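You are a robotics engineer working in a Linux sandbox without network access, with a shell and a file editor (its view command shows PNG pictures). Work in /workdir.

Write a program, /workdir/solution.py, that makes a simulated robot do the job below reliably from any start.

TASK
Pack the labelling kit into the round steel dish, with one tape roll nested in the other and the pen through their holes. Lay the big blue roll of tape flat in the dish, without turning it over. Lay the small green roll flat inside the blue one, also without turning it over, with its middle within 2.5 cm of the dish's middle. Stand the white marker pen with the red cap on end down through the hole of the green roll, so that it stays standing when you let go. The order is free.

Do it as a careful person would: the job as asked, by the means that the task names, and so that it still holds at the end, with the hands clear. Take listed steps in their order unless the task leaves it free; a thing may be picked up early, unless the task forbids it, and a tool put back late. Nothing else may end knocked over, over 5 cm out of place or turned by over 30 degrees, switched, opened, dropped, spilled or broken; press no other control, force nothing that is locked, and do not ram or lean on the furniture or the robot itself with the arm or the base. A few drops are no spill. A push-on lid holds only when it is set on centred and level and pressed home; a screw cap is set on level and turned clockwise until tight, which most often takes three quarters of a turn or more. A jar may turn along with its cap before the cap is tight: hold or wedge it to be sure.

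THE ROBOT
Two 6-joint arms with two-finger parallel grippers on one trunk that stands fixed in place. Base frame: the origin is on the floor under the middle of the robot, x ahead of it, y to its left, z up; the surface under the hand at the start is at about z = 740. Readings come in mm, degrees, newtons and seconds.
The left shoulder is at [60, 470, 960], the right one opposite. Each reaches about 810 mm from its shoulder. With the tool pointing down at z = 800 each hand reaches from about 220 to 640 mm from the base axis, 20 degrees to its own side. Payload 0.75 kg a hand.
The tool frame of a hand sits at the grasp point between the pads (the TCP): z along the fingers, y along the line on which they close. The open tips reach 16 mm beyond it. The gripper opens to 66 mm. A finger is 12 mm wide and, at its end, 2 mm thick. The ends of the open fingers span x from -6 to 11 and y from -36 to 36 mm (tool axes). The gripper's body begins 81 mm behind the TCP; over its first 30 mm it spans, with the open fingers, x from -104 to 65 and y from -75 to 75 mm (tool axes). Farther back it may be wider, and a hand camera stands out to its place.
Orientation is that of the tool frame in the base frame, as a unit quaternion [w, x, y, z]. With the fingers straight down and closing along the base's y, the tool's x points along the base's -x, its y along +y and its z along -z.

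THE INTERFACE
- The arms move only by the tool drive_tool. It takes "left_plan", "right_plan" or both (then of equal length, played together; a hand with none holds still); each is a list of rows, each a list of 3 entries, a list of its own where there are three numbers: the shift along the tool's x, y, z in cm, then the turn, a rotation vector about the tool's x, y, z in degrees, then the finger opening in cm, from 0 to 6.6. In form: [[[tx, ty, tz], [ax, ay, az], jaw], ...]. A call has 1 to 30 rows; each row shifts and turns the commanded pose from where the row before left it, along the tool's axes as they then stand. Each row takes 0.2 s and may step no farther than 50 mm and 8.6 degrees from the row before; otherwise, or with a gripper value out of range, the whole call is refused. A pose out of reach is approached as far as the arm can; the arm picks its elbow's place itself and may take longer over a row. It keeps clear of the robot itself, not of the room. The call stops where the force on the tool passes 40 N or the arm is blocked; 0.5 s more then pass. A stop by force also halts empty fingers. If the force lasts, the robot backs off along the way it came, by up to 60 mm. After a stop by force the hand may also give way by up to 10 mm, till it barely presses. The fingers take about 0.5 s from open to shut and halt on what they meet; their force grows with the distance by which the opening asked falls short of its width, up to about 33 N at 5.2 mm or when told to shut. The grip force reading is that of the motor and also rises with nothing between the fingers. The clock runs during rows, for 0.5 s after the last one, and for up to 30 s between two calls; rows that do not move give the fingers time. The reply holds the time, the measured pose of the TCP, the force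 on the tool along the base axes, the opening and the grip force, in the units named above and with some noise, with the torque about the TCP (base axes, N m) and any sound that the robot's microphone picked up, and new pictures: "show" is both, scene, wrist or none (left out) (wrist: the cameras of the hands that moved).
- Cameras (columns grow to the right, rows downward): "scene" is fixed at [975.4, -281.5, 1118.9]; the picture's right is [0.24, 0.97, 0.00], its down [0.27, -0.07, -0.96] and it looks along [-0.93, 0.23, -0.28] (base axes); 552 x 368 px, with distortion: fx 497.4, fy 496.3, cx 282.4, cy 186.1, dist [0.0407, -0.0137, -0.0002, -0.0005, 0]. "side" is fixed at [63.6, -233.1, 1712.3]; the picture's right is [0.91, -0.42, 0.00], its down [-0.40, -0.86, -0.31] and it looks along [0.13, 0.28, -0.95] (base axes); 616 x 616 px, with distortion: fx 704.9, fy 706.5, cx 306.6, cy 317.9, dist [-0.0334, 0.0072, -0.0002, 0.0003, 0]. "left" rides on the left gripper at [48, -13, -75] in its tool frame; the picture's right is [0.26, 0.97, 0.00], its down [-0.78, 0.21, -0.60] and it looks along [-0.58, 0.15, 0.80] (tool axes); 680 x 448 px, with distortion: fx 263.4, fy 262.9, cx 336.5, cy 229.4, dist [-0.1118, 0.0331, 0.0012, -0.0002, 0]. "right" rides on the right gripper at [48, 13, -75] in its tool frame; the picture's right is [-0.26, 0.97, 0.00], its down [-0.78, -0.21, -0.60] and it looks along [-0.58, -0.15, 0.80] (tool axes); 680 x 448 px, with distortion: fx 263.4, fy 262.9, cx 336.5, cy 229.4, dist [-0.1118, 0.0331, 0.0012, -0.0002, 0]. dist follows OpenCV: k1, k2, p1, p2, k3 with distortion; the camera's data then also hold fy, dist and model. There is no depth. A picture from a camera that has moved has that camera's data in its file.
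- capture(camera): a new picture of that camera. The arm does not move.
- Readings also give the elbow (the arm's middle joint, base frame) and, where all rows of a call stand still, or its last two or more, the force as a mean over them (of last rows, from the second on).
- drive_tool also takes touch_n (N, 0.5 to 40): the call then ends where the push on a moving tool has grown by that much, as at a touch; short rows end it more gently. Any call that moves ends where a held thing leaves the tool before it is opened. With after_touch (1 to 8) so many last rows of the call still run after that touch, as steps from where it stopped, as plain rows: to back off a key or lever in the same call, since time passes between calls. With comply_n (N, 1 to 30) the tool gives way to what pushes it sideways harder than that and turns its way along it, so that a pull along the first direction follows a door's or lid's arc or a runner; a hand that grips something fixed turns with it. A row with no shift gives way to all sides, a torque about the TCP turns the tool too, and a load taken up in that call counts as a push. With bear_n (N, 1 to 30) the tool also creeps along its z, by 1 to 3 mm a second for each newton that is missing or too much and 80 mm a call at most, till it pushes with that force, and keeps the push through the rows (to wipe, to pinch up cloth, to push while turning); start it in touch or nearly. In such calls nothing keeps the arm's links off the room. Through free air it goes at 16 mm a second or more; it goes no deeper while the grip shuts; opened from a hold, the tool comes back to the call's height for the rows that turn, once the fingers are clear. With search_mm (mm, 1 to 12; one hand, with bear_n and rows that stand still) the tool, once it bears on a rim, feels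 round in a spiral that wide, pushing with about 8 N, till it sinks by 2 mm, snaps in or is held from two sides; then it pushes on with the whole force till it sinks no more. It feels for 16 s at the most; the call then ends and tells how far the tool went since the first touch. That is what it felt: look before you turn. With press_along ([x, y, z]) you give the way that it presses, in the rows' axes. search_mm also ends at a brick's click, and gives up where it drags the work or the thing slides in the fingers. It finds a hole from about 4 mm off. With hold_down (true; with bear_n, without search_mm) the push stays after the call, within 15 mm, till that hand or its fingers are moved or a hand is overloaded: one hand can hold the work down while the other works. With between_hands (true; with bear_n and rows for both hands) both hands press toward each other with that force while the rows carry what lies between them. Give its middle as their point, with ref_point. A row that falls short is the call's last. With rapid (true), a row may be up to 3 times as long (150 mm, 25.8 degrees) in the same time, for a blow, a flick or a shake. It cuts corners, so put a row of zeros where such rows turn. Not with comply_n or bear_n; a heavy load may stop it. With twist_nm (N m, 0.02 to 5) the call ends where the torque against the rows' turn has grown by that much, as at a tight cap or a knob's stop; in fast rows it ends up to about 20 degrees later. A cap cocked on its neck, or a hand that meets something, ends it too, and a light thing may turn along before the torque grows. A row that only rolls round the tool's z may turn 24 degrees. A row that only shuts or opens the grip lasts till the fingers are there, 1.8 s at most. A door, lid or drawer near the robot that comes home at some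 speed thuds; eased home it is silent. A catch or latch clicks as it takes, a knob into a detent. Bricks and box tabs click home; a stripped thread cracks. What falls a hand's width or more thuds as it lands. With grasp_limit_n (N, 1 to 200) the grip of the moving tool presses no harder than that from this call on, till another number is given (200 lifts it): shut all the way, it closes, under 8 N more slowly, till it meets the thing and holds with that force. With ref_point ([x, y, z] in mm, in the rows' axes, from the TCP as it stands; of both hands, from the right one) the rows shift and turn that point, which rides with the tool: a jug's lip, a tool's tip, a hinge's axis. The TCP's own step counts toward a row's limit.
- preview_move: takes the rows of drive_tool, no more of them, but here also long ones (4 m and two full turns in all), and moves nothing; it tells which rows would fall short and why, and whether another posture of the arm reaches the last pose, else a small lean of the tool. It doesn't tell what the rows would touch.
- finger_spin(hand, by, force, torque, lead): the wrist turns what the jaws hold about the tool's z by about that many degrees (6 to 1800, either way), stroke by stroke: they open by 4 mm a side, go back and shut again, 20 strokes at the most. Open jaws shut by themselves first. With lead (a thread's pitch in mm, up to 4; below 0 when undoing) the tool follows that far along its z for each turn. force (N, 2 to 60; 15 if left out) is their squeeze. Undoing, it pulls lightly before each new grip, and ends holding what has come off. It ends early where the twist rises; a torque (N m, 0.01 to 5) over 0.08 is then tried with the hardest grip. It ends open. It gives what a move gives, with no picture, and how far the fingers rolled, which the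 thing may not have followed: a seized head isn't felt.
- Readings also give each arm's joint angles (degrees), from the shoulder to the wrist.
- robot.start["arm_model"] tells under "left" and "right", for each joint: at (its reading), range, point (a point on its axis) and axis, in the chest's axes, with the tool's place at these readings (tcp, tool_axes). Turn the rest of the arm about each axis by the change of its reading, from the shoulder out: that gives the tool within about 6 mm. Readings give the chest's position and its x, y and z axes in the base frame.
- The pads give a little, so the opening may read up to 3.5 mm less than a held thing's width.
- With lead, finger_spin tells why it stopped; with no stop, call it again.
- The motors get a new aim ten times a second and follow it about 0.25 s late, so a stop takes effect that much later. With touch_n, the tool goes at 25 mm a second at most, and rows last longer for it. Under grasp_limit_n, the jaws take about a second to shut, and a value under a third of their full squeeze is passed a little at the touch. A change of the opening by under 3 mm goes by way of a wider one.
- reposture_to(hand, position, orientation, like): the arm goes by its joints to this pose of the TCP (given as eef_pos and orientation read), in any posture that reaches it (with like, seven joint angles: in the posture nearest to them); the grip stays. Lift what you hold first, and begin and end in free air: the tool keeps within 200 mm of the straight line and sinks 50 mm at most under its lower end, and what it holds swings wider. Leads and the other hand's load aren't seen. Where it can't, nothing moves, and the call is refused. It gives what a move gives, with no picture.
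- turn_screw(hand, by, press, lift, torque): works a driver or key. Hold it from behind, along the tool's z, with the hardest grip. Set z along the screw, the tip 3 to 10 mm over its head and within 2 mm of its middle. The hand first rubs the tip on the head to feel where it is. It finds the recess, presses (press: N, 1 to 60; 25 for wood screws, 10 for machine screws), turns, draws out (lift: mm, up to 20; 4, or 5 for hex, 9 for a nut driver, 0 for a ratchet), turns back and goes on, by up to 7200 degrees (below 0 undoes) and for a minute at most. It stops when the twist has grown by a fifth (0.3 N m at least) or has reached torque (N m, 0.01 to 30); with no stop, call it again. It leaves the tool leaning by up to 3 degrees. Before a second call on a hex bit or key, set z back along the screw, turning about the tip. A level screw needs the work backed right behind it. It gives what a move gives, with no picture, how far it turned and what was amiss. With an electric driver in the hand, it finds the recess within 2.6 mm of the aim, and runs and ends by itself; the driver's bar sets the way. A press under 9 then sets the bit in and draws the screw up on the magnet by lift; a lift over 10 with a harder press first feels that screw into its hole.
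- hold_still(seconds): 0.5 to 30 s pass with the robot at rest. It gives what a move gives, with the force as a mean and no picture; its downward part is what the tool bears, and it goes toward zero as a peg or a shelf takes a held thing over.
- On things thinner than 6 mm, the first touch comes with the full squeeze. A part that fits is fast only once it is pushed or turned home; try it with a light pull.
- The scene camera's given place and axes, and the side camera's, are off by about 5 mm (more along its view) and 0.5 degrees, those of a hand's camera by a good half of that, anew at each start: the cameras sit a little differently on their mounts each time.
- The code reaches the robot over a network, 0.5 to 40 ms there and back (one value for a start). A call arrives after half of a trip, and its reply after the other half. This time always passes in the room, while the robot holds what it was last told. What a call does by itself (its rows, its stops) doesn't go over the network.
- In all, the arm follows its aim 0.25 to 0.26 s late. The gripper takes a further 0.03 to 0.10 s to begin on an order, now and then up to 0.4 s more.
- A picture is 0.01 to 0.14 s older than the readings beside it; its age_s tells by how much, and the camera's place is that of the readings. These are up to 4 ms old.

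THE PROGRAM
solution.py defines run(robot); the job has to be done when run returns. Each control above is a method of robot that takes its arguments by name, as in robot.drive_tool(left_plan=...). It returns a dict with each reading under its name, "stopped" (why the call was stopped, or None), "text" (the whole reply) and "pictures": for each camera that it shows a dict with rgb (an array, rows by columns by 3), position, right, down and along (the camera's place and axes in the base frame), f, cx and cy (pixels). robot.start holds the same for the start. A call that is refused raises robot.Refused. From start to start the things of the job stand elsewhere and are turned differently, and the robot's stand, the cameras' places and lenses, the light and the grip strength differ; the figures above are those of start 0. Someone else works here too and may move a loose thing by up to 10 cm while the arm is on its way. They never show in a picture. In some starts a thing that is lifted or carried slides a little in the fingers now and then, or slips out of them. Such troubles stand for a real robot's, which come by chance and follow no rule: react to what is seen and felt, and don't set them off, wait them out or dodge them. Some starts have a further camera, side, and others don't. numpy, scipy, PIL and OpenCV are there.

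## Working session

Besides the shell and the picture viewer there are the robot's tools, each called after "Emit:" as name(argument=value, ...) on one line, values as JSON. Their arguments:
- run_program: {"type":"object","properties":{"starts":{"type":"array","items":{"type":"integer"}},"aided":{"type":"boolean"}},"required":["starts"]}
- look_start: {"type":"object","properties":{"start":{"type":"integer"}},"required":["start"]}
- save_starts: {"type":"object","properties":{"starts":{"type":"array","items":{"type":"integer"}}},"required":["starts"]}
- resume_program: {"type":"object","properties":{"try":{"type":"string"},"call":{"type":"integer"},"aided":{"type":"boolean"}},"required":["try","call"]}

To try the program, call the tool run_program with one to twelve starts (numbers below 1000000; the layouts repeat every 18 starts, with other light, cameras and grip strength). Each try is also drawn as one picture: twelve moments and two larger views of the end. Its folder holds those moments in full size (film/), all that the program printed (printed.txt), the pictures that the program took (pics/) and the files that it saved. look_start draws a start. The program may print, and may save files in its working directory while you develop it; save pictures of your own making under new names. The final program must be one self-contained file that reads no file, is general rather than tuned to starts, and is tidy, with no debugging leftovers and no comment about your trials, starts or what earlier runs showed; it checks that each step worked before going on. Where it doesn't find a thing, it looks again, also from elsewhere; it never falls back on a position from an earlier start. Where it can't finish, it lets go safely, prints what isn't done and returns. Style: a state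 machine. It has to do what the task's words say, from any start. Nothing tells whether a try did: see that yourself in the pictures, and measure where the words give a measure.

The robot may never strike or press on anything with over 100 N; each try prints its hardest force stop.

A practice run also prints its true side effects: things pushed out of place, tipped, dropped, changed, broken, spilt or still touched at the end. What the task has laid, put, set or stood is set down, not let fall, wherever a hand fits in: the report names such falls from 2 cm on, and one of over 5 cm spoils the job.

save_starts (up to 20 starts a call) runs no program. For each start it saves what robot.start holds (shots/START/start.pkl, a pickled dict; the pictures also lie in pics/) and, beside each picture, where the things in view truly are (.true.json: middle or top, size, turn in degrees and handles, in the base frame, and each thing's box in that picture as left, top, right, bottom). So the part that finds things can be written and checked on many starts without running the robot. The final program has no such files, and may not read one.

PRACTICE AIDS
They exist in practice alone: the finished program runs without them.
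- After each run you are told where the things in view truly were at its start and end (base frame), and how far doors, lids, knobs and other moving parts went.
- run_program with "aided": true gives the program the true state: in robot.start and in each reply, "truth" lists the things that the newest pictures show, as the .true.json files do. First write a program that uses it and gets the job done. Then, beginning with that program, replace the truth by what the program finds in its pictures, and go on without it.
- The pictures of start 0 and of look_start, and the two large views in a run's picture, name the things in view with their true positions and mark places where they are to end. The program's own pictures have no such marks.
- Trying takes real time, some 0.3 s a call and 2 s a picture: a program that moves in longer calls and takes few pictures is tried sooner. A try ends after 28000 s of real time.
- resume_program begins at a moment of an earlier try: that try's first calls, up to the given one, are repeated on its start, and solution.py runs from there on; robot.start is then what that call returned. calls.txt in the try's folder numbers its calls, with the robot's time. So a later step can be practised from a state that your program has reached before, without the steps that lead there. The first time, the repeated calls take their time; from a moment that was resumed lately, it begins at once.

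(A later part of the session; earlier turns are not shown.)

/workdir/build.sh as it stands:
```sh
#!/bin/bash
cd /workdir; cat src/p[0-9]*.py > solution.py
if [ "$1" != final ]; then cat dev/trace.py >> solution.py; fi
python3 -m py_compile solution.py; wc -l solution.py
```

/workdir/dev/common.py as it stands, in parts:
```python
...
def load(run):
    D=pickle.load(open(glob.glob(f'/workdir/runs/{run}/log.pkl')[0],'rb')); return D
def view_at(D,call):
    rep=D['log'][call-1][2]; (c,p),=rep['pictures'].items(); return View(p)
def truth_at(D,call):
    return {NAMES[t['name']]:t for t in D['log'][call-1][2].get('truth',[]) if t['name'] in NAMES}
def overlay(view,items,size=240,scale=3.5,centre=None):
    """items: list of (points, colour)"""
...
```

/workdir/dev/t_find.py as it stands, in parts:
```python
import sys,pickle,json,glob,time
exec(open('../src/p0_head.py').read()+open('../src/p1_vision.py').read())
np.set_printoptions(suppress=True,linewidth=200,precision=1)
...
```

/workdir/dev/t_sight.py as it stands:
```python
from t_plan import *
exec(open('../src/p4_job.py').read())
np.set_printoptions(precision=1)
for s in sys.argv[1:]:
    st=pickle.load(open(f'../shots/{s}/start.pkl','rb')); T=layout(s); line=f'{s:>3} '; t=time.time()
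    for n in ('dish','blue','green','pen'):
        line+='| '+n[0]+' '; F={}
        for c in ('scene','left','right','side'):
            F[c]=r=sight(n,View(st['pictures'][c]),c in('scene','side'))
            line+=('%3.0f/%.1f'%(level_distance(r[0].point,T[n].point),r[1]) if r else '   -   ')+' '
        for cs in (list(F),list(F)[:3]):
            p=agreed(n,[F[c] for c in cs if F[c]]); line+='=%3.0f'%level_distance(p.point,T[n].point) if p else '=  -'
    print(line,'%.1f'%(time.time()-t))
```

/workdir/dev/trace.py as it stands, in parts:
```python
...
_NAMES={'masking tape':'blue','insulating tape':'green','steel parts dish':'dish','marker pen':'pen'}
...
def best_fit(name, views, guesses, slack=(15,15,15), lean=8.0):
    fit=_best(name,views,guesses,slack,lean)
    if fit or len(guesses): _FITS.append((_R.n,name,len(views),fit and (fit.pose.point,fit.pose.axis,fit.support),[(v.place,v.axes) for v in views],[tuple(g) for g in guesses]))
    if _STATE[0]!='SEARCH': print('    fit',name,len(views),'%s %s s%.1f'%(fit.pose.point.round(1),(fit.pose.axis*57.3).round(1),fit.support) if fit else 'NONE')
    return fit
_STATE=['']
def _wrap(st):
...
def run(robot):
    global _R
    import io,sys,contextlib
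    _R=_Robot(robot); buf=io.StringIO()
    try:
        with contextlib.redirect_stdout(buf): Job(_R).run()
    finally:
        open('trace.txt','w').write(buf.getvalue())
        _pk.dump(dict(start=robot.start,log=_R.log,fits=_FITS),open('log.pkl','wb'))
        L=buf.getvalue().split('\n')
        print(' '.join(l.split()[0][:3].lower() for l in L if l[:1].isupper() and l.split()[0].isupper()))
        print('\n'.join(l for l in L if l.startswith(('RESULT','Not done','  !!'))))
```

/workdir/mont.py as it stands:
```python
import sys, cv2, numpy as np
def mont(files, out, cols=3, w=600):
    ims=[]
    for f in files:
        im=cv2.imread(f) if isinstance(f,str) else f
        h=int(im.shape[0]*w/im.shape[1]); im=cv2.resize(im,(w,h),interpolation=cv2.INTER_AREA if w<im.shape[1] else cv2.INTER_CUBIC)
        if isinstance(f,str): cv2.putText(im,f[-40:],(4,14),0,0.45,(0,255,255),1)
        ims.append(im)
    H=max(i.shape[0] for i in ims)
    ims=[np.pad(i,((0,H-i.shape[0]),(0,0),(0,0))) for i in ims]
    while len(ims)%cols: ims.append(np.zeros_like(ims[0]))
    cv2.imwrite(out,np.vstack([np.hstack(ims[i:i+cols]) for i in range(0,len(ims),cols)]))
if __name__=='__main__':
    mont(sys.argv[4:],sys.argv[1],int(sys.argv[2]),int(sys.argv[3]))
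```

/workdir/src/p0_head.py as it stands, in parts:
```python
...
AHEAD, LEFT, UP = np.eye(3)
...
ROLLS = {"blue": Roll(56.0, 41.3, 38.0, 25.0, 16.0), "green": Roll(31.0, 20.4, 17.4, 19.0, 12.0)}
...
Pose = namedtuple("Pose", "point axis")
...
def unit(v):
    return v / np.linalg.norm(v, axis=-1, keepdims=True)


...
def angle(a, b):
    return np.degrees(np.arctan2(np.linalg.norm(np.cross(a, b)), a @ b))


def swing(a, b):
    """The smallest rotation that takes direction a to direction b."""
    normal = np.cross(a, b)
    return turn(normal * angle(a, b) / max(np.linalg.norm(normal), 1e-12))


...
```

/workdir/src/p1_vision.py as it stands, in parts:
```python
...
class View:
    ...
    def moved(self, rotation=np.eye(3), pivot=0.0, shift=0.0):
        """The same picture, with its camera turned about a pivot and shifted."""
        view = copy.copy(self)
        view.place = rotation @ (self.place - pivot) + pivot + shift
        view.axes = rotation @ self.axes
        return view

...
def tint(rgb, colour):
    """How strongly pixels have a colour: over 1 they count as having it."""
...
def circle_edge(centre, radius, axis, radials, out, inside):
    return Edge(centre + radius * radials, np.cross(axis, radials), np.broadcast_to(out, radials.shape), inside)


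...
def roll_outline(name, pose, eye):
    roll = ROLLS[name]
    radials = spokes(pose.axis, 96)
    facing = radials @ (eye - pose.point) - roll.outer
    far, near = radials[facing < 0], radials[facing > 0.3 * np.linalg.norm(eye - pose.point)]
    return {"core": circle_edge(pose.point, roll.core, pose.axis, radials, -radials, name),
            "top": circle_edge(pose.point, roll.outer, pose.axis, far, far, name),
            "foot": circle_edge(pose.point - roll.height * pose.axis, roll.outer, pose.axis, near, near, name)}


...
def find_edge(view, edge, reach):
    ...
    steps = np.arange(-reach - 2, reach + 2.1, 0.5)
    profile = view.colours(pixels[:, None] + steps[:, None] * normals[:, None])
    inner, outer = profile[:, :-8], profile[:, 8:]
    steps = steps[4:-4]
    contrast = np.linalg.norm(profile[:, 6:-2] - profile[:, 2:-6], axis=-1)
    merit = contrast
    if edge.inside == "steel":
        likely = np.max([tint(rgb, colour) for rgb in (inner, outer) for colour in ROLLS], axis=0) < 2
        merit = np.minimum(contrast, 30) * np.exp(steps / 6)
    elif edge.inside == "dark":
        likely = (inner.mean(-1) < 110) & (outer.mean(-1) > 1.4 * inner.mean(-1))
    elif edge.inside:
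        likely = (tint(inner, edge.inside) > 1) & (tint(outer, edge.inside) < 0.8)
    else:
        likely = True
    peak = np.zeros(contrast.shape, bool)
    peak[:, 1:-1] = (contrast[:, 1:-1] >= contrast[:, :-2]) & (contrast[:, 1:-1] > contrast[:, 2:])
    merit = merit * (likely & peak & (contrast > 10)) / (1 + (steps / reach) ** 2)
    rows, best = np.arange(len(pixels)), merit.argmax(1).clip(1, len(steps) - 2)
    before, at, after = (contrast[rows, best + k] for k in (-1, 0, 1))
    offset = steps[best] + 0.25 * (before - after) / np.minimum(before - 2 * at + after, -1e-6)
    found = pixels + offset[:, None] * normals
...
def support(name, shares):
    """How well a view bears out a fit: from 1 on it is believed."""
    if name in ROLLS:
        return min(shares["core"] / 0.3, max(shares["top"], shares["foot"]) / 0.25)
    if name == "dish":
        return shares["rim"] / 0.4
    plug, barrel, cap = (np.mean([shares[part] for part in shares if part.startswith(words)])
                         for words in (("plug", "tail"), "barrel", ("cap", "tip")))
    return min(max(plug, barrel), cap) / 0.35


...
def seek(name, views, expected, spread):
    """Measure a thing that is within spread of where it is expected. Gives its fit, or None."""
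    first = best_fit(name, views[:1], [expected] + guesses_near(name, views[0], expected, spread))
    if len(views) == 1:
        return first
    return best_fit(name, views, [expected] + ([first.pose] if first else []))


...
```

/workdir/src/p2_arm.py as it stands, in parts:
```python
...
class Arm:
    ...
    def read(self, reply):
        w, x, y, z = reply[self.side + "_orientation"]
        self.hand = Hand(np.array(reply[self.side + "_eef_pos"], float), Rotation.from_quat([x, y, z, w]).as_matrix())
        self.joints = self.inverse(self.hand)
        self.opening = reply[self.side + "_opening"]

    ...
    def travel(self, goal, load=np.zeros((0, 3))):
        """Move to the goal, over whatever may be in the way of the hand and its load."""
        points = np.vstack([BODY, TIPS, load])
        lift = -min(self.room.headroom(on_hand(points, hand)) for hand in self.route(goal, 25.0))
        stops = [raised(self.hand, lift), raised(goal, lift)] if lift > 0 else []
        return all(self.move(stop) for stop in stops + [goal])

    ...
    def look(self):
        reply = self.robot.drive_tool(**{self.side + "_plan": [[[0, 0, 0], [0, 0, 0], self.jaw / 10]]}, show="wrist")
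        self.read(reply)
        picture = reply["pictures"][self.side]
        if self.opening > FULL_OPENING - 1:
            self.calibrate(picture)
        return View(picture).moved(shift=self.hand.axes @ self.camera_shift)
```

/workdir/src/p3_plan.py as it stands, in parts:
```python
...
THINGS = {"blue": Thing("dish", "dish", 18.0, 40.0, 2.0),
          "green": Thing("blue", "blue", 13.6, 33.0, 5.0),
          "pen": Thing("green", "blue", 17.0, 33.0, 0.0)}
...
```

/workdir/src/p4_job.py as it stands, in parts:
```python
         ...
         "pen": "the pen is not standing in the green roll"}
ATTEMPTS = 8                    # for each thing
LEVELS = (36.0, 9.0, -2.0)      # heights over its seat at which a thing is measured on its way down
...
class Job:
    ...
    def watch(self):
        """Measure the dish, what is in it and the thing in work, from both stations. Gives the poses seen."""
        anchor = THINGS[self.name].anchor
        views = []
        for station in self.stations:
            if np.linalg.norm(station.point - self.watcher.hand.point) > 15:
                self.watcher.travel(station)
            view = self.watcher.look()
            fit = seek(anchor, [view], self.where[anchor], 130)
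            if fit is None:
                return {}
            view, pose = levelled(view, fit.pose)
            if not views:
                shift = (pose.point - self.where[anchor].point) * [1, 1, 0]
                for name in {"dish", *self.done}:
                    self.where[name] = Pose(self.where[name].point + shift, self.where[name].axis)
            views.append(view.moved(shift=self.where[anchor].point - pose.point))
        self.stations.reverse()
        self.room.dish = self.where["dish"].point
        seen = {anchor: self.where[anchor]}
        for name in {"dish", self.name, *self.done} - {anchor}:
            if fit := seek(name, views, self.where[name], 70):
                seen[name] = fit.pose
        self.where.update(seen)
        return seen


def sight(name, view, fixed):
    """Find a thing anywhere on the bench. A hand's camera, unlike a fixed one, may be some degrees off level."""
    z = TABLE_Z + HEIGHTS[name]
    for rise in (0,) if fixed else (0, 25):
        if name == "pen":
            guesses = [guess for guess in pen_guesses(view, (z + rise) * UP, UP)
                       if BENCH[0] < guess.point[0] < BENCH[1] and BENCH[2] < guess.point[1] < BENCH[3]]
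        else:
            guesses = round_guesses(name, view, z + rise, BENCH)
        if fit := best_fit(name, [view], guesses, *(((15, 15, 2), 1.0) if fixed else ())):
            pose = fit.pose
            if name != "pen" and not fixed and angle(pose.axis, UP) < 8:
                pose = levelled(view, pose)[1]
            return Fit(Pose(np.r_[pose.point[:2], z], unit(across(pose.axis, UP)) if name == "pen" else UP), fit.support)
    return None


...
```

View /workdir/v/a.png

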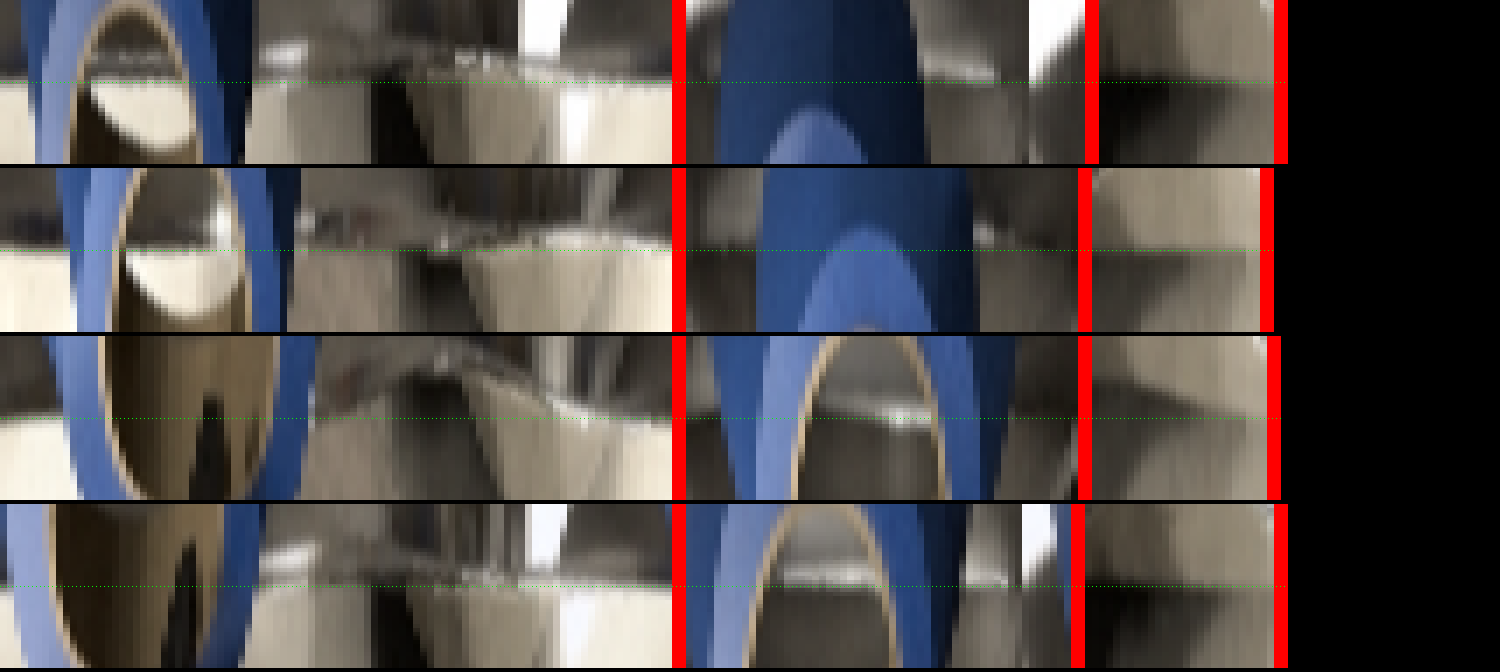

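```bash
cd /workdir && python3 - <<'EOF'
import re
p=open('src/p1_vision.py').read()
p=p.replace("""        merit = np.minimum(contrast, 30) * np.exp(steps / 6)
""","""        merit = np.minimum(contrast, 60) * np.exp(steps / 20)
""")
p+='''

def measure(views, where, base):
    """Measure things in two views that are brought into register on the blue roll.

    The poses are given in a frame in which the base, the dish or the blue roll, is level and at its known height.
    """
    rings = [seek("blue", [view], where["blue"], 130) for view in views]
    if not all(rings):
        return {}
    blue = Pose(np.mean([ring.pose.point for ring in rings], axis=0), unit(sum(ring.pose.axis for ring in rings)))
    views = [view.moved(swing(ring.pose.axis, blue.axis), ring.pose.point, blue.point - ring.pose.point)
             for view, ring in zip(views, rings)]
    seen = {"blue": blue}
    for name, expected in where.items():
        if name != "blue":
            expected = Pose(expected.point + (blue.point - where["blue"].point) * UP, expected.axis)
            if fit := seek(name, views, expected, 130):
                seen[name] = fit.pose
    if base not in seen:
        return {}
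    pivot, rotation = seen[base].point, swing(seen[base].axis, UP)
    origin = np.r_[pivot[:2], where[base].point[2]]
    return {name: Pose(origin + rotation @ (pose.point - pivot), rotation @ pose.axis) for name, pose in seen.items()}
'''
open('src/p1_vision.py','w').write(p)
p=open('src/p4_job.py').read()
i=p.index("        anchor = THINGS[self.name].anchor\n"); j=p.index("def sight(")
p=p[:i]+'''        views = []
        for station in self.stations:
            if np.linalg.norm(station.point - self.watcher.hand.point) > 15:
                self.watcher.travel(station)
            views.append(self.watcher.look())
        self.stations.reverse()
        names = [name for name in ("dish", *THINGS) if name in {"dish", self.name, *self.done}]
        seen = measure(views, {name: self.where[name] for name in names}, THINGS[self.name].anchor)
        self.where.update(seen)
        self.room.dish = self.where["dish"].point
        return seen


'''+p[j:]
open('src/p4_job.py','w').write(p)
p=open('dev/trace.py').read()
p=p.replace("_STATE=['']","""_measure=measure
_MEAS=[]
def measure(views, where, base):
    seen=_measure(views,where,base)
    calls=[i+1 for i,l in enumerate(_R.log) if l[2].get('pictures')][-2:]
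    _MEAS.append((calls,[(v.place,v.axes) for v in views],{k:tuple(v) for k,v in where.items()},base,{k:tuple(v) for k,v in seen.items()},_STATE[0]))
    T={_NAMES[x['name']]:x for x in _R.last.get('truth',[]) if x['name'] in _NAMES}
    if 'blue' in seen and 'blue' in T:
        H={'dish':20.5,'blue':12.5,'green':9.5,'pen':-67.5}
        c={k:v.point-H[k]*v.axis for k,v in seen.items()}
        print('    MEAS',{k:((c[k]-c['blue'])-(np.array(T[k]['centre'])-T['blue']['centre'])).round(1).tolist() for k in c if k in T and k!='blue'},{k:(round(angle(seen[k].axis,UP),1),T[k].get('tilt')) for k in c if k in T})
    return seen
_STATE=['']""")
p=p.replace("fits=_FITS)","fits=_FITS,meas=_MEAS)")
p=p.replace("if _STATE[0]!='SEARCH': print","if _STATE[0]!='SEARCH' and (len(views)==2 or name=='blue' or _STATE[0] not in ('LOWER','INSPECT')): print")
open('dev/trace.py','w').write(p)
EOF
./build.sh
```

```text
1093 solution.py
```

Emit:
run_program(starts=[2], aided=true)

```text
start 2: the program ran to its end; ended at 500 s after 260 calls; force stops 0; side effects: none; picture: runs/008_start2/film.png
truly, at the start (base frame, mm): masking tape middle [274.0, 166.0, 752.0], turned -123.0 degrees; steel parts dish middle [280.0, -60.0, 761.0], turned 100.0 degrees; insulating tape middle [348.0, -201.0, 749.0], turned 31.0 degrees; parts dish top [280.0, -60.0, 754.0], turned 100.0 degrees; marker pen middle [392.0, 174.0, 749.0], turned 101.0 degrees; dial cord pulley middle [447.0, 165.0, 756.0], turned to 0.0 degrees (shut 0.0, open 360.0); three pulley bracket middle [455.0, 162.0, 753.0], turned -90.0 degrees; dial cord pulley middle [457.0, 183.0, 744.0], turned to -0.0 degrees (shut 0.0, open 360.0); snapped dial cord middle [497.0, 204.0, 751.0]; 6 mm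 pan head screw middle [496.0, 191.0, 742.0], turned -158.0 degrees; 5 mm pan head screw middle [486.0, 213.0, 742.0], turned -81.0 degrees; 5 mm pan head screw middle [470.0, 245.0, 742.0], turned 107.0 degrees; split washer middle [479.0, 234.0, 740.0], turned -28.0 degrees; 7 mm pan head screw middle [477.0, 246.0, 742.0], turned 147.0 degrees; 5 mm pan head screw middle [490.0, 234.0, 742.0], turned -66.0 degrees; 7 mm pan head screw middle [448.0, 278.0, 742.0], turned -36.0 degrees
truly, at the end (base frame, mm): masking tape middle [283.0, 156.0, 752.0], turned -127.0 degrees; steel parts dish middle [280.0, -60.0, 761.0], turned 100.0 degrees; insulating tape middle [348.0, -201.0, 749.0], turned 31.0 degrees; parts dish top [280.0, -60.0, 754.0], turned 100.0 degrees; marker pen middle [392.0, 174.0, 749.0], turned 101.0 degrees; 8 mm pan head screw middle [456.0, 303.0, 746.0], turned 52.0 degrees; pulled tone knob middle [465.0, -405.0, 749.0], turned -10.0 degrees; 12.2 mm crowned washer middle [457.0, 302.0, 743.0], turned -19.0 degrees; 4 mm pan head screw middle [454.0, 295.0, 742.0], turned 53.0 degrees; 7 mm pan head screw middle [448.0, 278.0, 742.0], turned -36.0 degrees; pulled tuning knob middle [480.0, -350.0, 749.0], turned -90.0 degrees; 7 mm pan head screw middle [454.0, 287.0, 742.0], turned 114.0 degrees; 5 mm pan head screw middle [454.0, 275.0, 742.0], turned 119.0 degrees; dial pointer carriage middle [488.0, 329.0, 747.0], turned -86.0 degrees; dial cord pulley middle [499.0, 351.0, 749.0], turned to -0.0 degrees (shut 0.0, open 360.0); 13 mm flat washer middle [473.0, 279.0, 740.0], turned -39.0 degrees
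truly, parts that move: dial cord pulley turns from 0 (shut) to 360 (open) degrees: 0 at the start, 0 to 0 on the way, 0 at the end; dial cord pulley turns from 0 (shut) to 360 (open) degrees: -0 at the start, -0 to -0 on the way, -0 at the end; dial cord pulley turns from 0 (shut) to 360 (open) degrees: -0 at the start, -0 to -0 on the way, -0 at the end; dial cord pulley turns from 0 (shut) to 360 (open) degrees: -0 at the start, -0 to -0 on the way, -0 at the end
cho sea app gra car low put cho sea app gra car low put cho sea app gra car low put cho sea app gra car low put cho sea app gra car low put cho sea app gra cho sea app gra cho sea app gra car low put cho fin res
Not done: the blue roll is not laid flat in the dish
Not done: the green roll is not laid flat in the blue one
Not done: the pen is not standing in the green roll
RESULT [] {'blue': 8} calls 260 t 500.3 shift [array([-2.8,  1.3,  2.5]), array([-7.7,  2.1,  3.1])]
```

```bash
cd /workdir && grep -v "^  pic" runs/008_start2/trace.txt | sed -n 17,75p | cut -c1-170
```

```text
  mv 12 r [ 256. -176.  904.] err [ 0.5 -1.1  0.1] [-0.3 -0.2  0.1] q [ 43.  -7. 142.  69.  25. -96.] o 65.9 F [-2. -2. -2.] 
LOWER blue call 12 t 26.9
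  mv 14 r [ 316. -171.  904.] err [ 0.4 -1.5  1.1] [ 0.1 -0.4  0.3] q [  30.   11.  118.   53.   56. -114.] o 65.9 F [ 1. -1.  0.] 
    fit blue 1 [283.4 -44.5 827.8] [ 3.5 -3.  57.1] s2.6
    fit blue 1 [283.8 -45.8 833. ] [ 3.5 -2.6 57.1] s3.0
    fit dish 2 [279.2 -55.3 786.8] [ 2.5 -0.8 57.2] s1.3
    MEAS {'dish': [-1.2, 0.9, -0.6]} {'blue': (np.float64(2.3), 2), 'dish': (np.float64(0.0), 0)}
   lower -1 h 45.6 off 11.1 tilt 2.3 [ 2.3 10.8  0. ]
  mv 17 l [253. -29. 822.] err [ 0.4  1.8 -4.5] [ 0.7  0.1 -0.1] q [65. 44. 70. 10. 64. 91.] o 15.4 F [-1.  4. -2.] 
  mv 19 r [ 256. -176.  904.] err [1.1 0.9 0.8] [ 0.2 -0.2 -0.2] q [ 43.  -7. 141.  70.  25. -97.] o 65.9 F [ 3.  0. -3.] 
    fit blue 1 [281.1 -54.5 818. ] [ 2.6 -1.3 57.2] s3.1
    fit blue 1 [280.7 -54.  813.2] [ 2.6 -1.5 57.2] s2.8
    fit dish 2 [279.5 -55.3 786.7] [ 3.2 -0.6 57.2] s1.1
    MEAS {'dish': [0.0, 0.5, -0.9]} {'blue': (np.float64(0.9), 0), 'dish': (np.float64(0.0), 0)}
   lower 0 h 30.9 off 2.1 tilt 0.9 [-0.5  2.   0. ]
  mv 22 l [254. -31. 796.] err [-0.6  0.1 -0.7] [ 0.1 -0.1 -0.1] q [65. 46. 71. 12. 61. 89.] o 15.4 F [-5.  9. -1.] 
  mv 24 r [ 316. -171.  904.] err [ 0.9 -0.4 -0.9] [-0.1  0.1  0.2] q [  30.   11.  118.   53.   56. -113.] o 65.9 F [ 0. -1. -1.] 
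    fit blue 1 [279.6 -56.2 790.9] [ 3.1 -1.2 57.2] s1.3
    fit blue 1 [280.4 -57.4 796.4] [ 3.1 -1.1 57.2] s1.4
    fit dish 2 [279.4 -55.6 787.2] [ 2.7 -1.3 57.2] s1.6
    MEAS {'dish': [-0.3, 0.1, 0.5]} {'blue': (np.float64(0.4), 0), 'dish': (np.float64(0.0), 0)}
   lower 1 h 8.5 off 0.6 tilt 0.4 [-0.5  0.4  0. ]
  mv 27 l [255. -32. 785.] err [ 2.1 -1.2  1.8] [-0.2 -0.4 -0.1] q [65. 47. 70. 11. 60. 90.] o 15.4 F [  5. -11.   4.] 
  mv 29 r [ 256. -176.  904.] err [-0.  -0.8  0.7] [ 0.1  0.1 -0.4] q [ 43.  -7. 142.  70.  25. -97.] o 65.9 F [ 1.  2. -2.] 
    fit blue 1 NONE
    fit blue 1 [282.1 -69.2 793.2] [-1.2 -0.7 57.3] s1.3
PUT_DOWN blue call 31 t 53.7
  mv 32 l [257. -33. 833.] err [ 0.5  1.4 -8. ] [ 0.8 -0.   0.1] q [65. 44. 68. 10. 66. 91.] o 15.4 F [  8. -16.  -4.] 
  mv 33 r [ 256. -177.  970.] err [-0.9  0.6  1.1] [ 0.  -0.3 -0.2] q [ 44. -16. 135.  46.  33. -69.] o 65.9 F [6. 3. 3.] 
  mv 34 r [ 300. -350. 1000.] err [-1.4 -0.4  0.1] [0.5 0.3 0.3] q [ 26. -16. 119.   1.  78.  26.] o 65.9 F [ 2.  3. -0.] 
  mv 35 l [257. -31. 825.] err [-0.1  0.3  0. ] [0. 0. 0.] q [65. 44. 68. 10. 66. 91.] o 15.4 F [ 1. -1. -2.] 
  mv 36 l [288. 201. 833.] err [-0.1 -0.7  2.2] [-0.5 -0.4 -0.1] q [ 47.  16. 115.   7.  54.  27.] o 15.4 F [-3.  3. -5.] 
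  mv 37 l [288. 201. 833.] err [ 0.  -0.5  3.5] [-0.1 -0.2  0.1] q [ 47.  17. 114.   7.  54.  27.] o 15.4 F [-6.  4. -3.] 
  mv 38 l [288. 201. 762.] err [-1.5 -1.3  7.3] [-0.3  0.   0.2] q [ 47.  26. 116.   9.  43.  25.] o 15.4 F [-5.  4. 12.] 
  mv 40 l [302. 200. 883.] err [ 1.1 -0.8  2. ] [-0.5 -0.3  0. ] q [ 45.  12. 110.   7.  62.  26.] o 40.3 F [ 2. -3. -1.] 
CHOOSE blue call 40 t 75.3
SEARCH blue call 40 t 75.3
  mv 41 l [304. 200. 970.] err [-0.4  0.   1.5] [-0.1 -0.1 -0.2] q [ 45.   5. 101.   6.  78.  28.] o 40.3 F [ 5. -4.  3.] 
  mv 42 l [ 300.  350. 1000.] err [-3.1  1.6  1.4] [-0.7  0.1 -0.2] q [ 26. -17. 119.   1.  78.  26.] o 65.9 F [-4.  2. -4.] 
  where {'dish': (array([279., -56., 781.]), array([-0.,  0.,  1.])), 'green': (array([ 344., -205.,  759.]), array([0., 0., 1.])), 'pen': (array([402., 100., 748.]), arr
APPROACH blue call 44 t 79.7
  mv 45 l [306. 202. 878.] err [ 0.3 -3.   2.2] [-0.5 -0.3  0.4] q [ 45.  15. 106.   6.  67.  28.] o 65.9 F [-3.  2. -1.] 
    fit blue 1 [274.4 148.7 765.9] [-1.2  3.  57.2] s3.1
GRASP blue call 46 t 83.8
  mv 47 l [296. 194. 808.] err [ 0.7 -1.4 -0.1] [ 0.1 -0.1  0. ] q [ 46.  22. 112.   8.  52.  26.] o 40.0 F [ 3. -2.  0.] 
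    fit blue 1 [273.5 152.8 765.4] [-1.3  3.2 57.2] s2.3
  mv 49 l [288. 197. 763.] err [-0.4 -1.5  1.7] [-0.3 -0.2  0.4] q [ 47.  27. 115.  10.  43.  24.] o 40.0 F [-5.  5.  1.] 
    fit blue 1 [272.5 155.6 765.7] [-1.9  2.8 57.2] s1.1
  mv 51 l [287. 200. 764.] err [-0.3 -0.2 -1.6] [ 0.1  0.  -0. ] q [ 47.  27. 116.   8.  43.  25.] o 40.0 F [ 2. -3. -4.] 
  mv 53 l [286. 201. 831.] err [-0.1  1.  -3.6] [ 0.5  0.2 -0. ] q [ 47.  18. 114.   7.  54.  27.] o 15.4 F [ 6. -4. -4.] 
CARRY blue call 53 t 94.7
  mv 54 l [258. -14. 834.] err [ 1.  3. -1.] [ 0.6 -0.1  0.1] q [64. 41. 72. 10. 67. 90.] o 15.4 F [-2.  7.  0.] 
  mv 55 r [ 259. -170.  904.] err [-1.1 -0.6  0.2] [-0.1 -0.   0.1] q [ 44.  -6. 140.  69.  25. -96.] o 65.9 F [-2. -4. -2.] 
LOWER blue call 55 t 103.7
  mv 57 r [ 319. -165.  904.] err [ 0.1  1.1 -0.1] [ 0.2 -0.3  0.5] q [  31.   12.  117.   53.   56. -113.] o 65.9 F [3. 2. 1.] 
    fit blue 1 [288.5 -36.9 828.9] [ 6.4 -3.  56.9] s2.6
    fit blue 1 [288.9 -38.4 834.6] [ 6.5 -2.7 56.9] s2.8
    fit dish 2 [279.  -55.1 787. ] [ 2.4 -1.  57.2] s1.6
    MEAS {'dish': [-0.9, 0.4, -0.8]} {'blue': (np.float64(4.4), 4), 'dish': (np.float64(0.0), 0)}
```

```bash
cd /workdir && cat > dev/show.py <<'EOF'
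"""show.py run call name... : overlay of measured things on the two watch views ending at call"""
from common import *
D=load(sys.argv[1]); ims=[]
for c in map(int,sys.argv[2:]):
    v=view_at(D,c); T=truth_at(D,c)
    ctr=np.array(T['dish']['centre'])+[0,0,30]
    ims.append(overlay(v,[],220,3.2,ctr))
mont(ims,'../v/a.png',2,700)
EOF
cd dev && python3 show.py 008_start2 28 30
```

```text
(no output)
```

View /workdir/v/a.png

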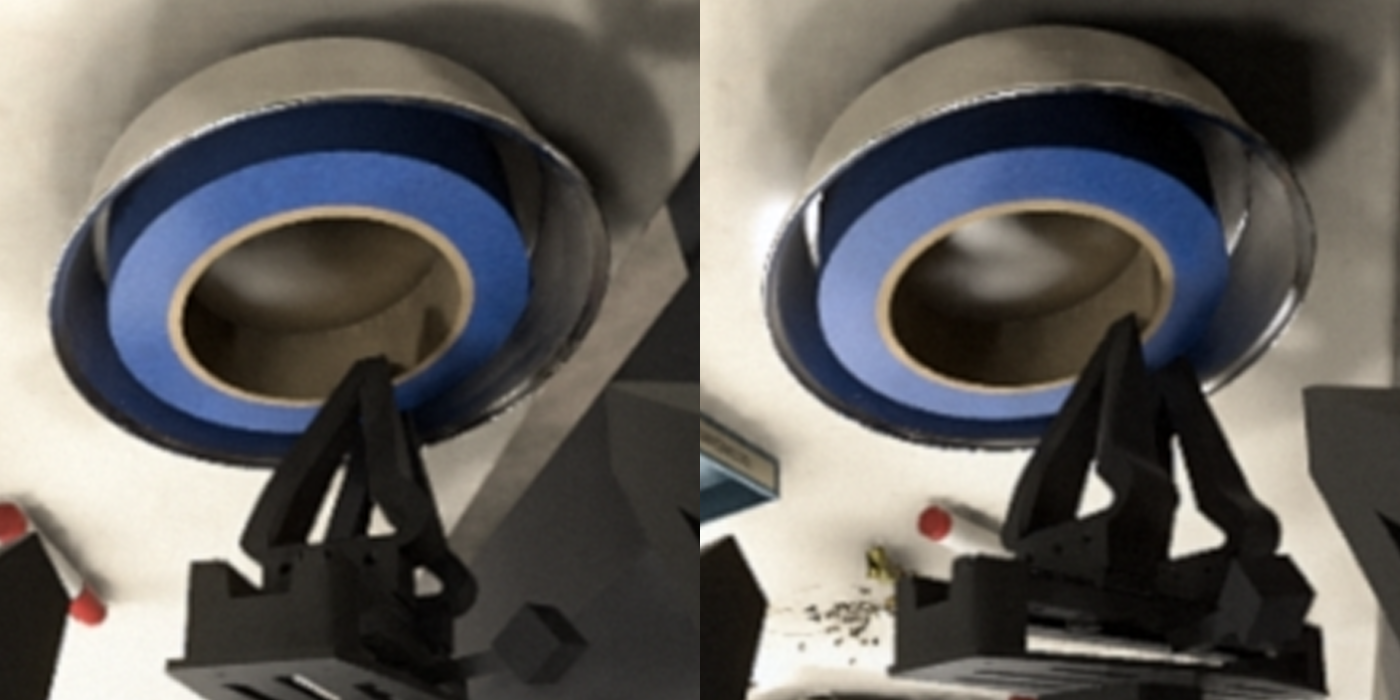

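```bash
cd /workdir && python3 - <<'EOF'
p=open('src/p1_vision.py').read()
p=p.replace("""    facing = radials @ (eye - pose.point) - roll.outer
    far, near = radials[facing < 0], radials[facing > 0.3 * np.linalg.norm(eye - pose.point)]
""","""    near = radials[radials @ (eye - pose.point) - roll.outer > 0.3 * np.linalg.norm(eye - pose.point)]
""")
p=p.replace("circle_edge(pose.point, roll.outer, pose.axis, far, far, name)","circle_edge(pose.point, roll.outer, pose.axis, radials, radials, name)")
p=p.replace("""        likely = (tint(inner, edge.inside) > 1) & (tint(outer, edge.inside) < 0.8)
""","""        shaded = (outer.sum(-1) < 0.8 * inner.sum(-1)) & (edge.inside in ROLLS)
        likely = (tint(inner, edge.inside) > 1) & ((tint(outer, edge.inside) < 0.8) | shaded)
""")
p=p.replace("""min(shares["core"] / 0.3, max(shares["top"], shares["foot"]) / 0.25)""","""min(shares["core"] / 0.3, shares["top"] / 0.25)""")
open('src/p1_vision.py','w').write(p)
EOF
cat > dev/remeas.py <<'EOF'
"""re-run measure() on the logged watch views of runs"""
from common import *
H={'dish':20.5,'blue':12.5,'green':9.5,'pen':-67.5}
_b=best_fit; LAST={}
def best_fit(name,views,guesses,*a,**k):
    f=_b(name,views,guesses,*a,**k); LAST.setdefault(name,[]).append(round(f.support,1) if f else 0); return f
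def meas_views(D,m):
    vs=[]
    for c,(p,a) in zip(m[0],m[1]):
        v=view_at(D,c); v.place=p; v.axes=a; vs.append(v)
    return vs
if __name__=='__main__':
  for run in sys.argv[1:]:
    D=load(run)
    for m in D['meas']:
        LAST.clear(); t=time.time()
        seen=measure(meas_views(D,m),{k:Pose(*v) for k,v in m[2].items()},m[3]); T=truth_at(D,m[0][-1])
        c={k:v.point-H[k]*v.axis for k,v in seen.items()}
        print(run,m[0],m[5][:3],' '.join('%s %s'%(k,((c[k]-c['blue'])-(np.array(T[k]['centre'])-T['blue']['centre'])).round(1)) for k in c if k in T and k!='blue'),' '.join('%s %.1f/%s'%(k[0],angle(seen[k].axis,UP),T[k].get('tilt')) for k in c if k in T),{k[0]:[float(x) for x in v] for k,v in LAST.items()},'%.1f'%(time.time()-t))
EOF
cd dev && python3 remeas.py 008_start2; python3 t_sight.py 0 1 2 3 4 5 6 7 8 9 10 11 12 13 14 15 16 17
```

```text
008_start2 [13, 15] LOW dish [-1.1  0.8 -0.6] b 2.1/2 d 0.0/0 {} 0.4
008_start2 [18, 20] LOW dish [ 0.1  0.5 -1. ] b 1.0/0 d 0.0/0 {} 0.4
008_start2 [23, 25] LOW dish [-0.2  0.6  0.3] b 0.2/0 d 0.0/0 {} 0.4
008_start2 [28, 30] LOW dish [-0.6  0.5 -0.3] b 0.4/0 d 0.0/0 {} 0.3
008_start2 [56, 58] LOW dish [-1.   0.4 -0.7] b 4.5/4 d 0.0/0 {} 0.4
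008_start2 [61, 63] LOW dish [-0.1  0.5 -1. ] b 1.4/1 d 0.0/0 {} 0.4
008_start2 [66, 68] LOW dish [-0.7 -0.1 -0.6] b 0.7/1 d 0.0/0 {} 0.3
008_start2 [71, 73] LOW dish [-0.7  0.6 -0.4] b 0.3/0 d 0.0/0 {} 0.3
008_start2 [99, 101] LOW dish [-0.4  0.3 -0.4] b 4.2/4 d 0.0/0 {} 0.3
008_start2 [104, 106] LOW dish [ 0.2  0.5 -0.6] b 1.4/1 d 0.0/0 {} 0.4
008_start2 [109, 111] LOW dish [-0.4  0.7 -1.3] b 0.8/1 d 0.0/0 {} 0.3
008_start2 [114, 116] LOW dish [-0.9  0.1 -0.8] b 0.5/1 d 0.0/0 {} 0.3
008_start2 [140, 142] LOW dish [-1.1  0.7 -0.8] b 3.8/4 d 0.0/0 {} 0.4
008_start2 [145, 147] LOW dish [-1.   0.5 -0.2] b 1.2/0 d 0.0/0 {} 0.3
008_start2 [150, 152] LOW dish [-0.6  0.1 -0.7] b 0.8/1 d 0.0/0 {} 0.3
008_start2 [176, 178] LOW dish [-0.4  0.4  0.1] b 4.2/4 d 0.0/0 {} 0.3
008_start2 [181, 183] LOW dish [-1.1 -0.6 -0.1] b 1.0/1 d 0.0/0 {} 0.3
008_start2 [186, 188] LOW dish [-0.2  0.1 -0.4] b 1.0/1 d 0.0/0 {} 0.2
008_start2 [191, 193] LOW dish [-0.8  0.7 -0.2] b 0.3/0 d 0.0/0 {} 0.3
008_start2 [233, 235] LOW dish [-0.6  0.2  0.1] b 3.7/4 d 0.0/0 {} 0.3
008_start2 [238, 240] LOW dish [ 0.   0.6 -0.3] b 0.8/1 d 0.0/0 {} 0.3
008_start2 [243, 245] LOW dish [-0.9  0.5 -0.3] b 0.4/0 d 0.0/0 {} 0.2
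008_start2 [248, 250] LOW dish [-0.   0.3 -0.2] b 0.1/0 d 0.0/0 {} 0.3
  0 | d   9/1.6    -       -      7/2.1 =  8=  -| b  11/3.0   5/3.3    -      6/2.7 =  6=  4| g  10/2.8    -       -      8/3.3 =  9= 10| p  14/2.1   9/2.6    -      6/2.5 =  8=  9 1.1
  1 | d   8/2.1  17/1.0  10/1.6   8/1.8 =  7=  7| b   6/2.5   1/3.1    -      7/3.3 =  1=  3| g  10/1.5  24/1.2   5/3.3   8/3.3 =  6=  9| p   4/1.3  28/1.6    -      8/2.5 =  4= 15 0.9
  2 | d  10/2.2 501/1.3    -      2/2.3 =  4=  -| b   9/3.3  11/2.4    -      2/3.3 =  9= 10| g   9/2.4    -      4/3.3   2/3.3 =  4=  7| p  12/2.2  26/2.4    -      3/1.8 =  8= 18 1.2
  3 | d   5/1.8   9/1.2   9/1.6   7/2.2 =  7=  8| b   4/3.3  11/3.3    -      6/3.3 =  4=  7| g   7/3.0  12/3.3   6/3.3   6/2.6 =  2=  7| p   3/1.7  26/2.1  18/1.9   5/2.5 =  3=  4 1.3
  4 | d  24/1.8  16/1.2   9/1.3   3/1.8 =  6=  9| b  28/3.0   6/3.3    -      4/3.3 =  5= 13| g  22/3.3    -      3/3.2   2/3.3 =  3= 13| p  25/2.3   7/2.6   8/1.6   5/1.5 =  7=  8 1.2
  5 | d   1/1.6  14/2.0  10/1.4   7/2.0 =  6=  9| b   3/3.2   3/3.3    -      9/2.8 =  1=  3| g   3/1.6    -     15/3.3   8/3.3 =  8=  8| p   3/2.0  29/2.1    -      9/1.8 =  3= 16 1.1
  6 | d  10/2.1  32/1.1   4/1.4   6/1.7 =  5=  5| b    -      7/2.8    -      5/3.0 =  5=  7| g   9/2.6    -      2/3.3   5/3.2 =  5=  3| p  17/1.7  11/2.0    -      7/2.4 =  7=  7 1.2
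  7 | d  59/1.5  12/1.1    -      9/2.3 =  8=  -| b    -     16/3.2    -     10/1.8 = 10= 16| g  20/2.0  19/1.3   1/3.3  10/3.3 =  9=  8| p    -     24/2.6  16/1.8  10/2.7 = 17= 16 1.1
  8 | d  25/2.0   9/1.1    -      6/2.1 =  6= 10| b  36/1.2   7/3.3    -      7/2.6 =  6= 16| g  12/3.1    -      5/3.3   7/3.3 =  5=  6| p    -     26/1.8   9/2.3   7/1.0 =  9= 18 1.2
  9 | d  19/1.9  39/1.4  18/1.2   1/1.6 =  2= 11| b  10/3.0  20/3.3    -      2/2.2 =  2= 11| g  25/2.0  26/3.0   5/3.3   0/2.9 =  2=  3| p  18/1.6   3/2.4    -      2/1.6 =  2=  9 1.0
 10 | d   9/1.8    -       -      4/1.9 =  6=  -| b   6/3.3  14/3.3    -      4/3.3 =  3=  4| g   8/2.2    -      3/3.3   4/3.3 =  4=  5| p   7/2.1  26/2.7    -      4/2.7 =  3= 10 1.1
 11 | d  12/1.5   6/1.5    -      4/1.8 =  4=  5| b  14/1.2   9/3.3    -      4/2.9 =  4=  3| g   9/2.9    -     13/2.8   3/2.8 =  3=  2| p    -     11/2.4  24/1.7    -    =  6=  6 1.1
 12 | d  54/1.3   5/1.6    -     10/2.1 =  4= 29| b   5/2.3   4/3.1    -      9/2.2 =  4=  4| g   4/3.2   1/3.3  20/3.3  10/3.3 =  3=  1| p    -      8/2.7  46/1.4    -    = 26= 26 1.1
 13 | d   1/2.0  14/1.2   5/2.0   3/2.2 =  1=  1| b   1/2.7   6/2.5    -      4/3.0 =  1=  2| g   3/2.5    -      2/3.3   2/3.3 =  2=  2| p   3/2.2  12/1.4  12/1.2   5/2.0 =  7=  9 1.2
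 14 | d  11/2.2  11/1.3   4/1.4   0/2.1 =  3=  6| b   8/3.2   1/3.3   4/1.7   1/3.3 =  1=  1| g  12/2.5  10/1.7   9/3.3   1/3.3 =  1=  4| p  14/1.6    -       -      1/2.5 =  7= 14 0.8
 15 | d   4/1.8    -       -      3/2.2 =  2=  -| b   5/3.3    -       -      4/3.3 =  1=  5| g   4/2.5    -     13/3.3   2/3.3 =  5=  8| p   4/2.0   4/1.9   3/2.0   5/2.3 =  1=  3 1.2
 16 | d  19/1.9   7/1.1    -      6/2.1 =  5=  6| b  19/3.2  11/2.0    -      6/2.5 =  5=  5| g  17/3.3    -      2/3.3   6/3.3 =  5=  9| p  18/1.6  13/2.0    -       -    = 14= 14 1.2
 17 | d  20/2.0  47/1.4   4/1.3   5/1.3 =  2=  4| b  20/1.4   4/3.3   1/3.0   5/2.5 =  2=  1| g  19/2.7   4/3.3   7/3.1   4/3.1 =  3=  4| p    -      6/1.7  19/1.5   5/2.4 =  5=  7 1.0
```

```bash
cd /workdir && sed -i 's/^ATTEMPTS = 8 /ATTEMPTS = 3 /' src/p4_job.py && ./build.sh
```

```text
1093 solution.py
```

Emit:
run_program(starts=[2], aided=true)

```text
start 2: the program ran to its end; ended at 82 s after 42 calls; force stops 0; side effects: none; picture: runs/009_start2/film.png
truly, at the start (base frame, mm): masking tape middle [274.0, 166.0, 752.0], turned -123.0 degrees; steel parts dish middle [280.0, -60.0, 761.0], turned 100.0 degrees; insulating tape middle [348.0, -201.0, 749.0], turned 31.0 degrees; parts dish top [280.0, -60.0, 754.0], turned 100.0 degrees; marker pen middle [392.0, 174.0, 749.0], turned 101.0 degrees; dial cord pulley middle [447.0, 165.0, 756.0], turned to 0.0 degrees (shut 0.0, open 360.0); three pulley bracket middle [455.0, 162.0, 753.0], turned -90.0 degrees; dial cord pulley middle [457.0, 183.0, 744.0], turned to -0.0 degrees (shut 0.0, open 360.0); snapped dial cord middle [497.0, 204.0, 751.0]; 6 mm pan head screw middle [496.0, 191.0, 742.0], turned -158.0 degrees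; 5 mm pan head screw middle [486.0, 213.0, 742.0], turned -81.0 degrees; 5 mm pan head screw middle [470.0, 245.0, 742.0], turned 107.0 degrees; split washer middle [479.0, 234.0, 740.0], turned -28.0 degrees; 7 mm pan head screw middle [477.0, 246.0, 742.0], turned 147.0 degrees; 5 mm pan head screw middle [490.0, 234.0, 742.0], turned -66.0 degrees; 7 mm pan head screw middle [448.0, 278.0, 742.0], turned -36.0 degrees
truly, at the end (base frame, mm): masking tape middle [262.0, 227.0, 752.0], turned -125.0 degrees; steel parts dish middle [280.0, -60.0, 761.0], turned 100.0 degrees; insulating tape middle [348.0, -201.0, 749.0], turned 31.0 degrees; parts dish top [280.0, -60.0, 754.0], turned 100.0 degrees; marker pen middle [392.0, 174.0, 749.0], turned 101.0 degrees; 5 mm pan head screw middle [442.0, 289.0, 742.0], turned 93.0 degrees; 7 mm pan head screw middle [449.0, 303.0, 742.0], turned 179.0 degrees; 8 mm pan head screw middle [456.0, 303.0, 746.0], turned 52.0 degrees; 7 mm pan head screw middle [442.0, 277.0, 742.0], turned -39.0 degrees; 5 mm pan head screw middle [447.0, 285.0, 742.0], turned -8.0 degrees; 4 mm pan head screw middle [454.0, 295.0, 742.0], turned 53.0 degrees; pulled tone knob middle [465.0, -405.0, 749.0], turned -10.0 degrees; 7 mm pan head screw middle [448.0, 278.0, 742.0], turned -36.0 degrees; 7 mm pan head screw middle [454.0, 287.0, 742.0], turned 114.0 degrees; pulled tuning knob middle [480.0, -350.0, 749.0], turned -90.0 degrees; 5 mm pan head screw middle [454.0, 275.0, 742.0], turned 119.0 degrees
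truly, parts that move: dial cord pulley turns from 0 (shut) to 360 (open) degrees: 0 at the start, 0 to 0 on the way, 0 at the end; dial cord pulley turns from 0 (shut) to 360 (open) degrees: -0 at the start, -0 to -0 on the way, -0 at the end; dial cord pulley turns from 0 (shut) to 360 (open) degrees: -0 at the start, -0 to -0 on the way, -0 at the end; dial cord pulley turns from 0 (shut) to 360 (open) degrees: 0 at the start, 0 to 0 on the way, -0 at the end
cho sea app gra cho sea app cho sea app gra car low put cho fin res
Not done: the blue roll is not laid flat in the dish
Not done: the green roll is not laid flat in the blue one
Not done: the pen is not standing in the green roll
RESULT [] {'blue': 3} calls 42 t 82.5 shift [array([-2.3,  1.5,  2.5]), array([-6.9,  1.9,  3.4])]
```

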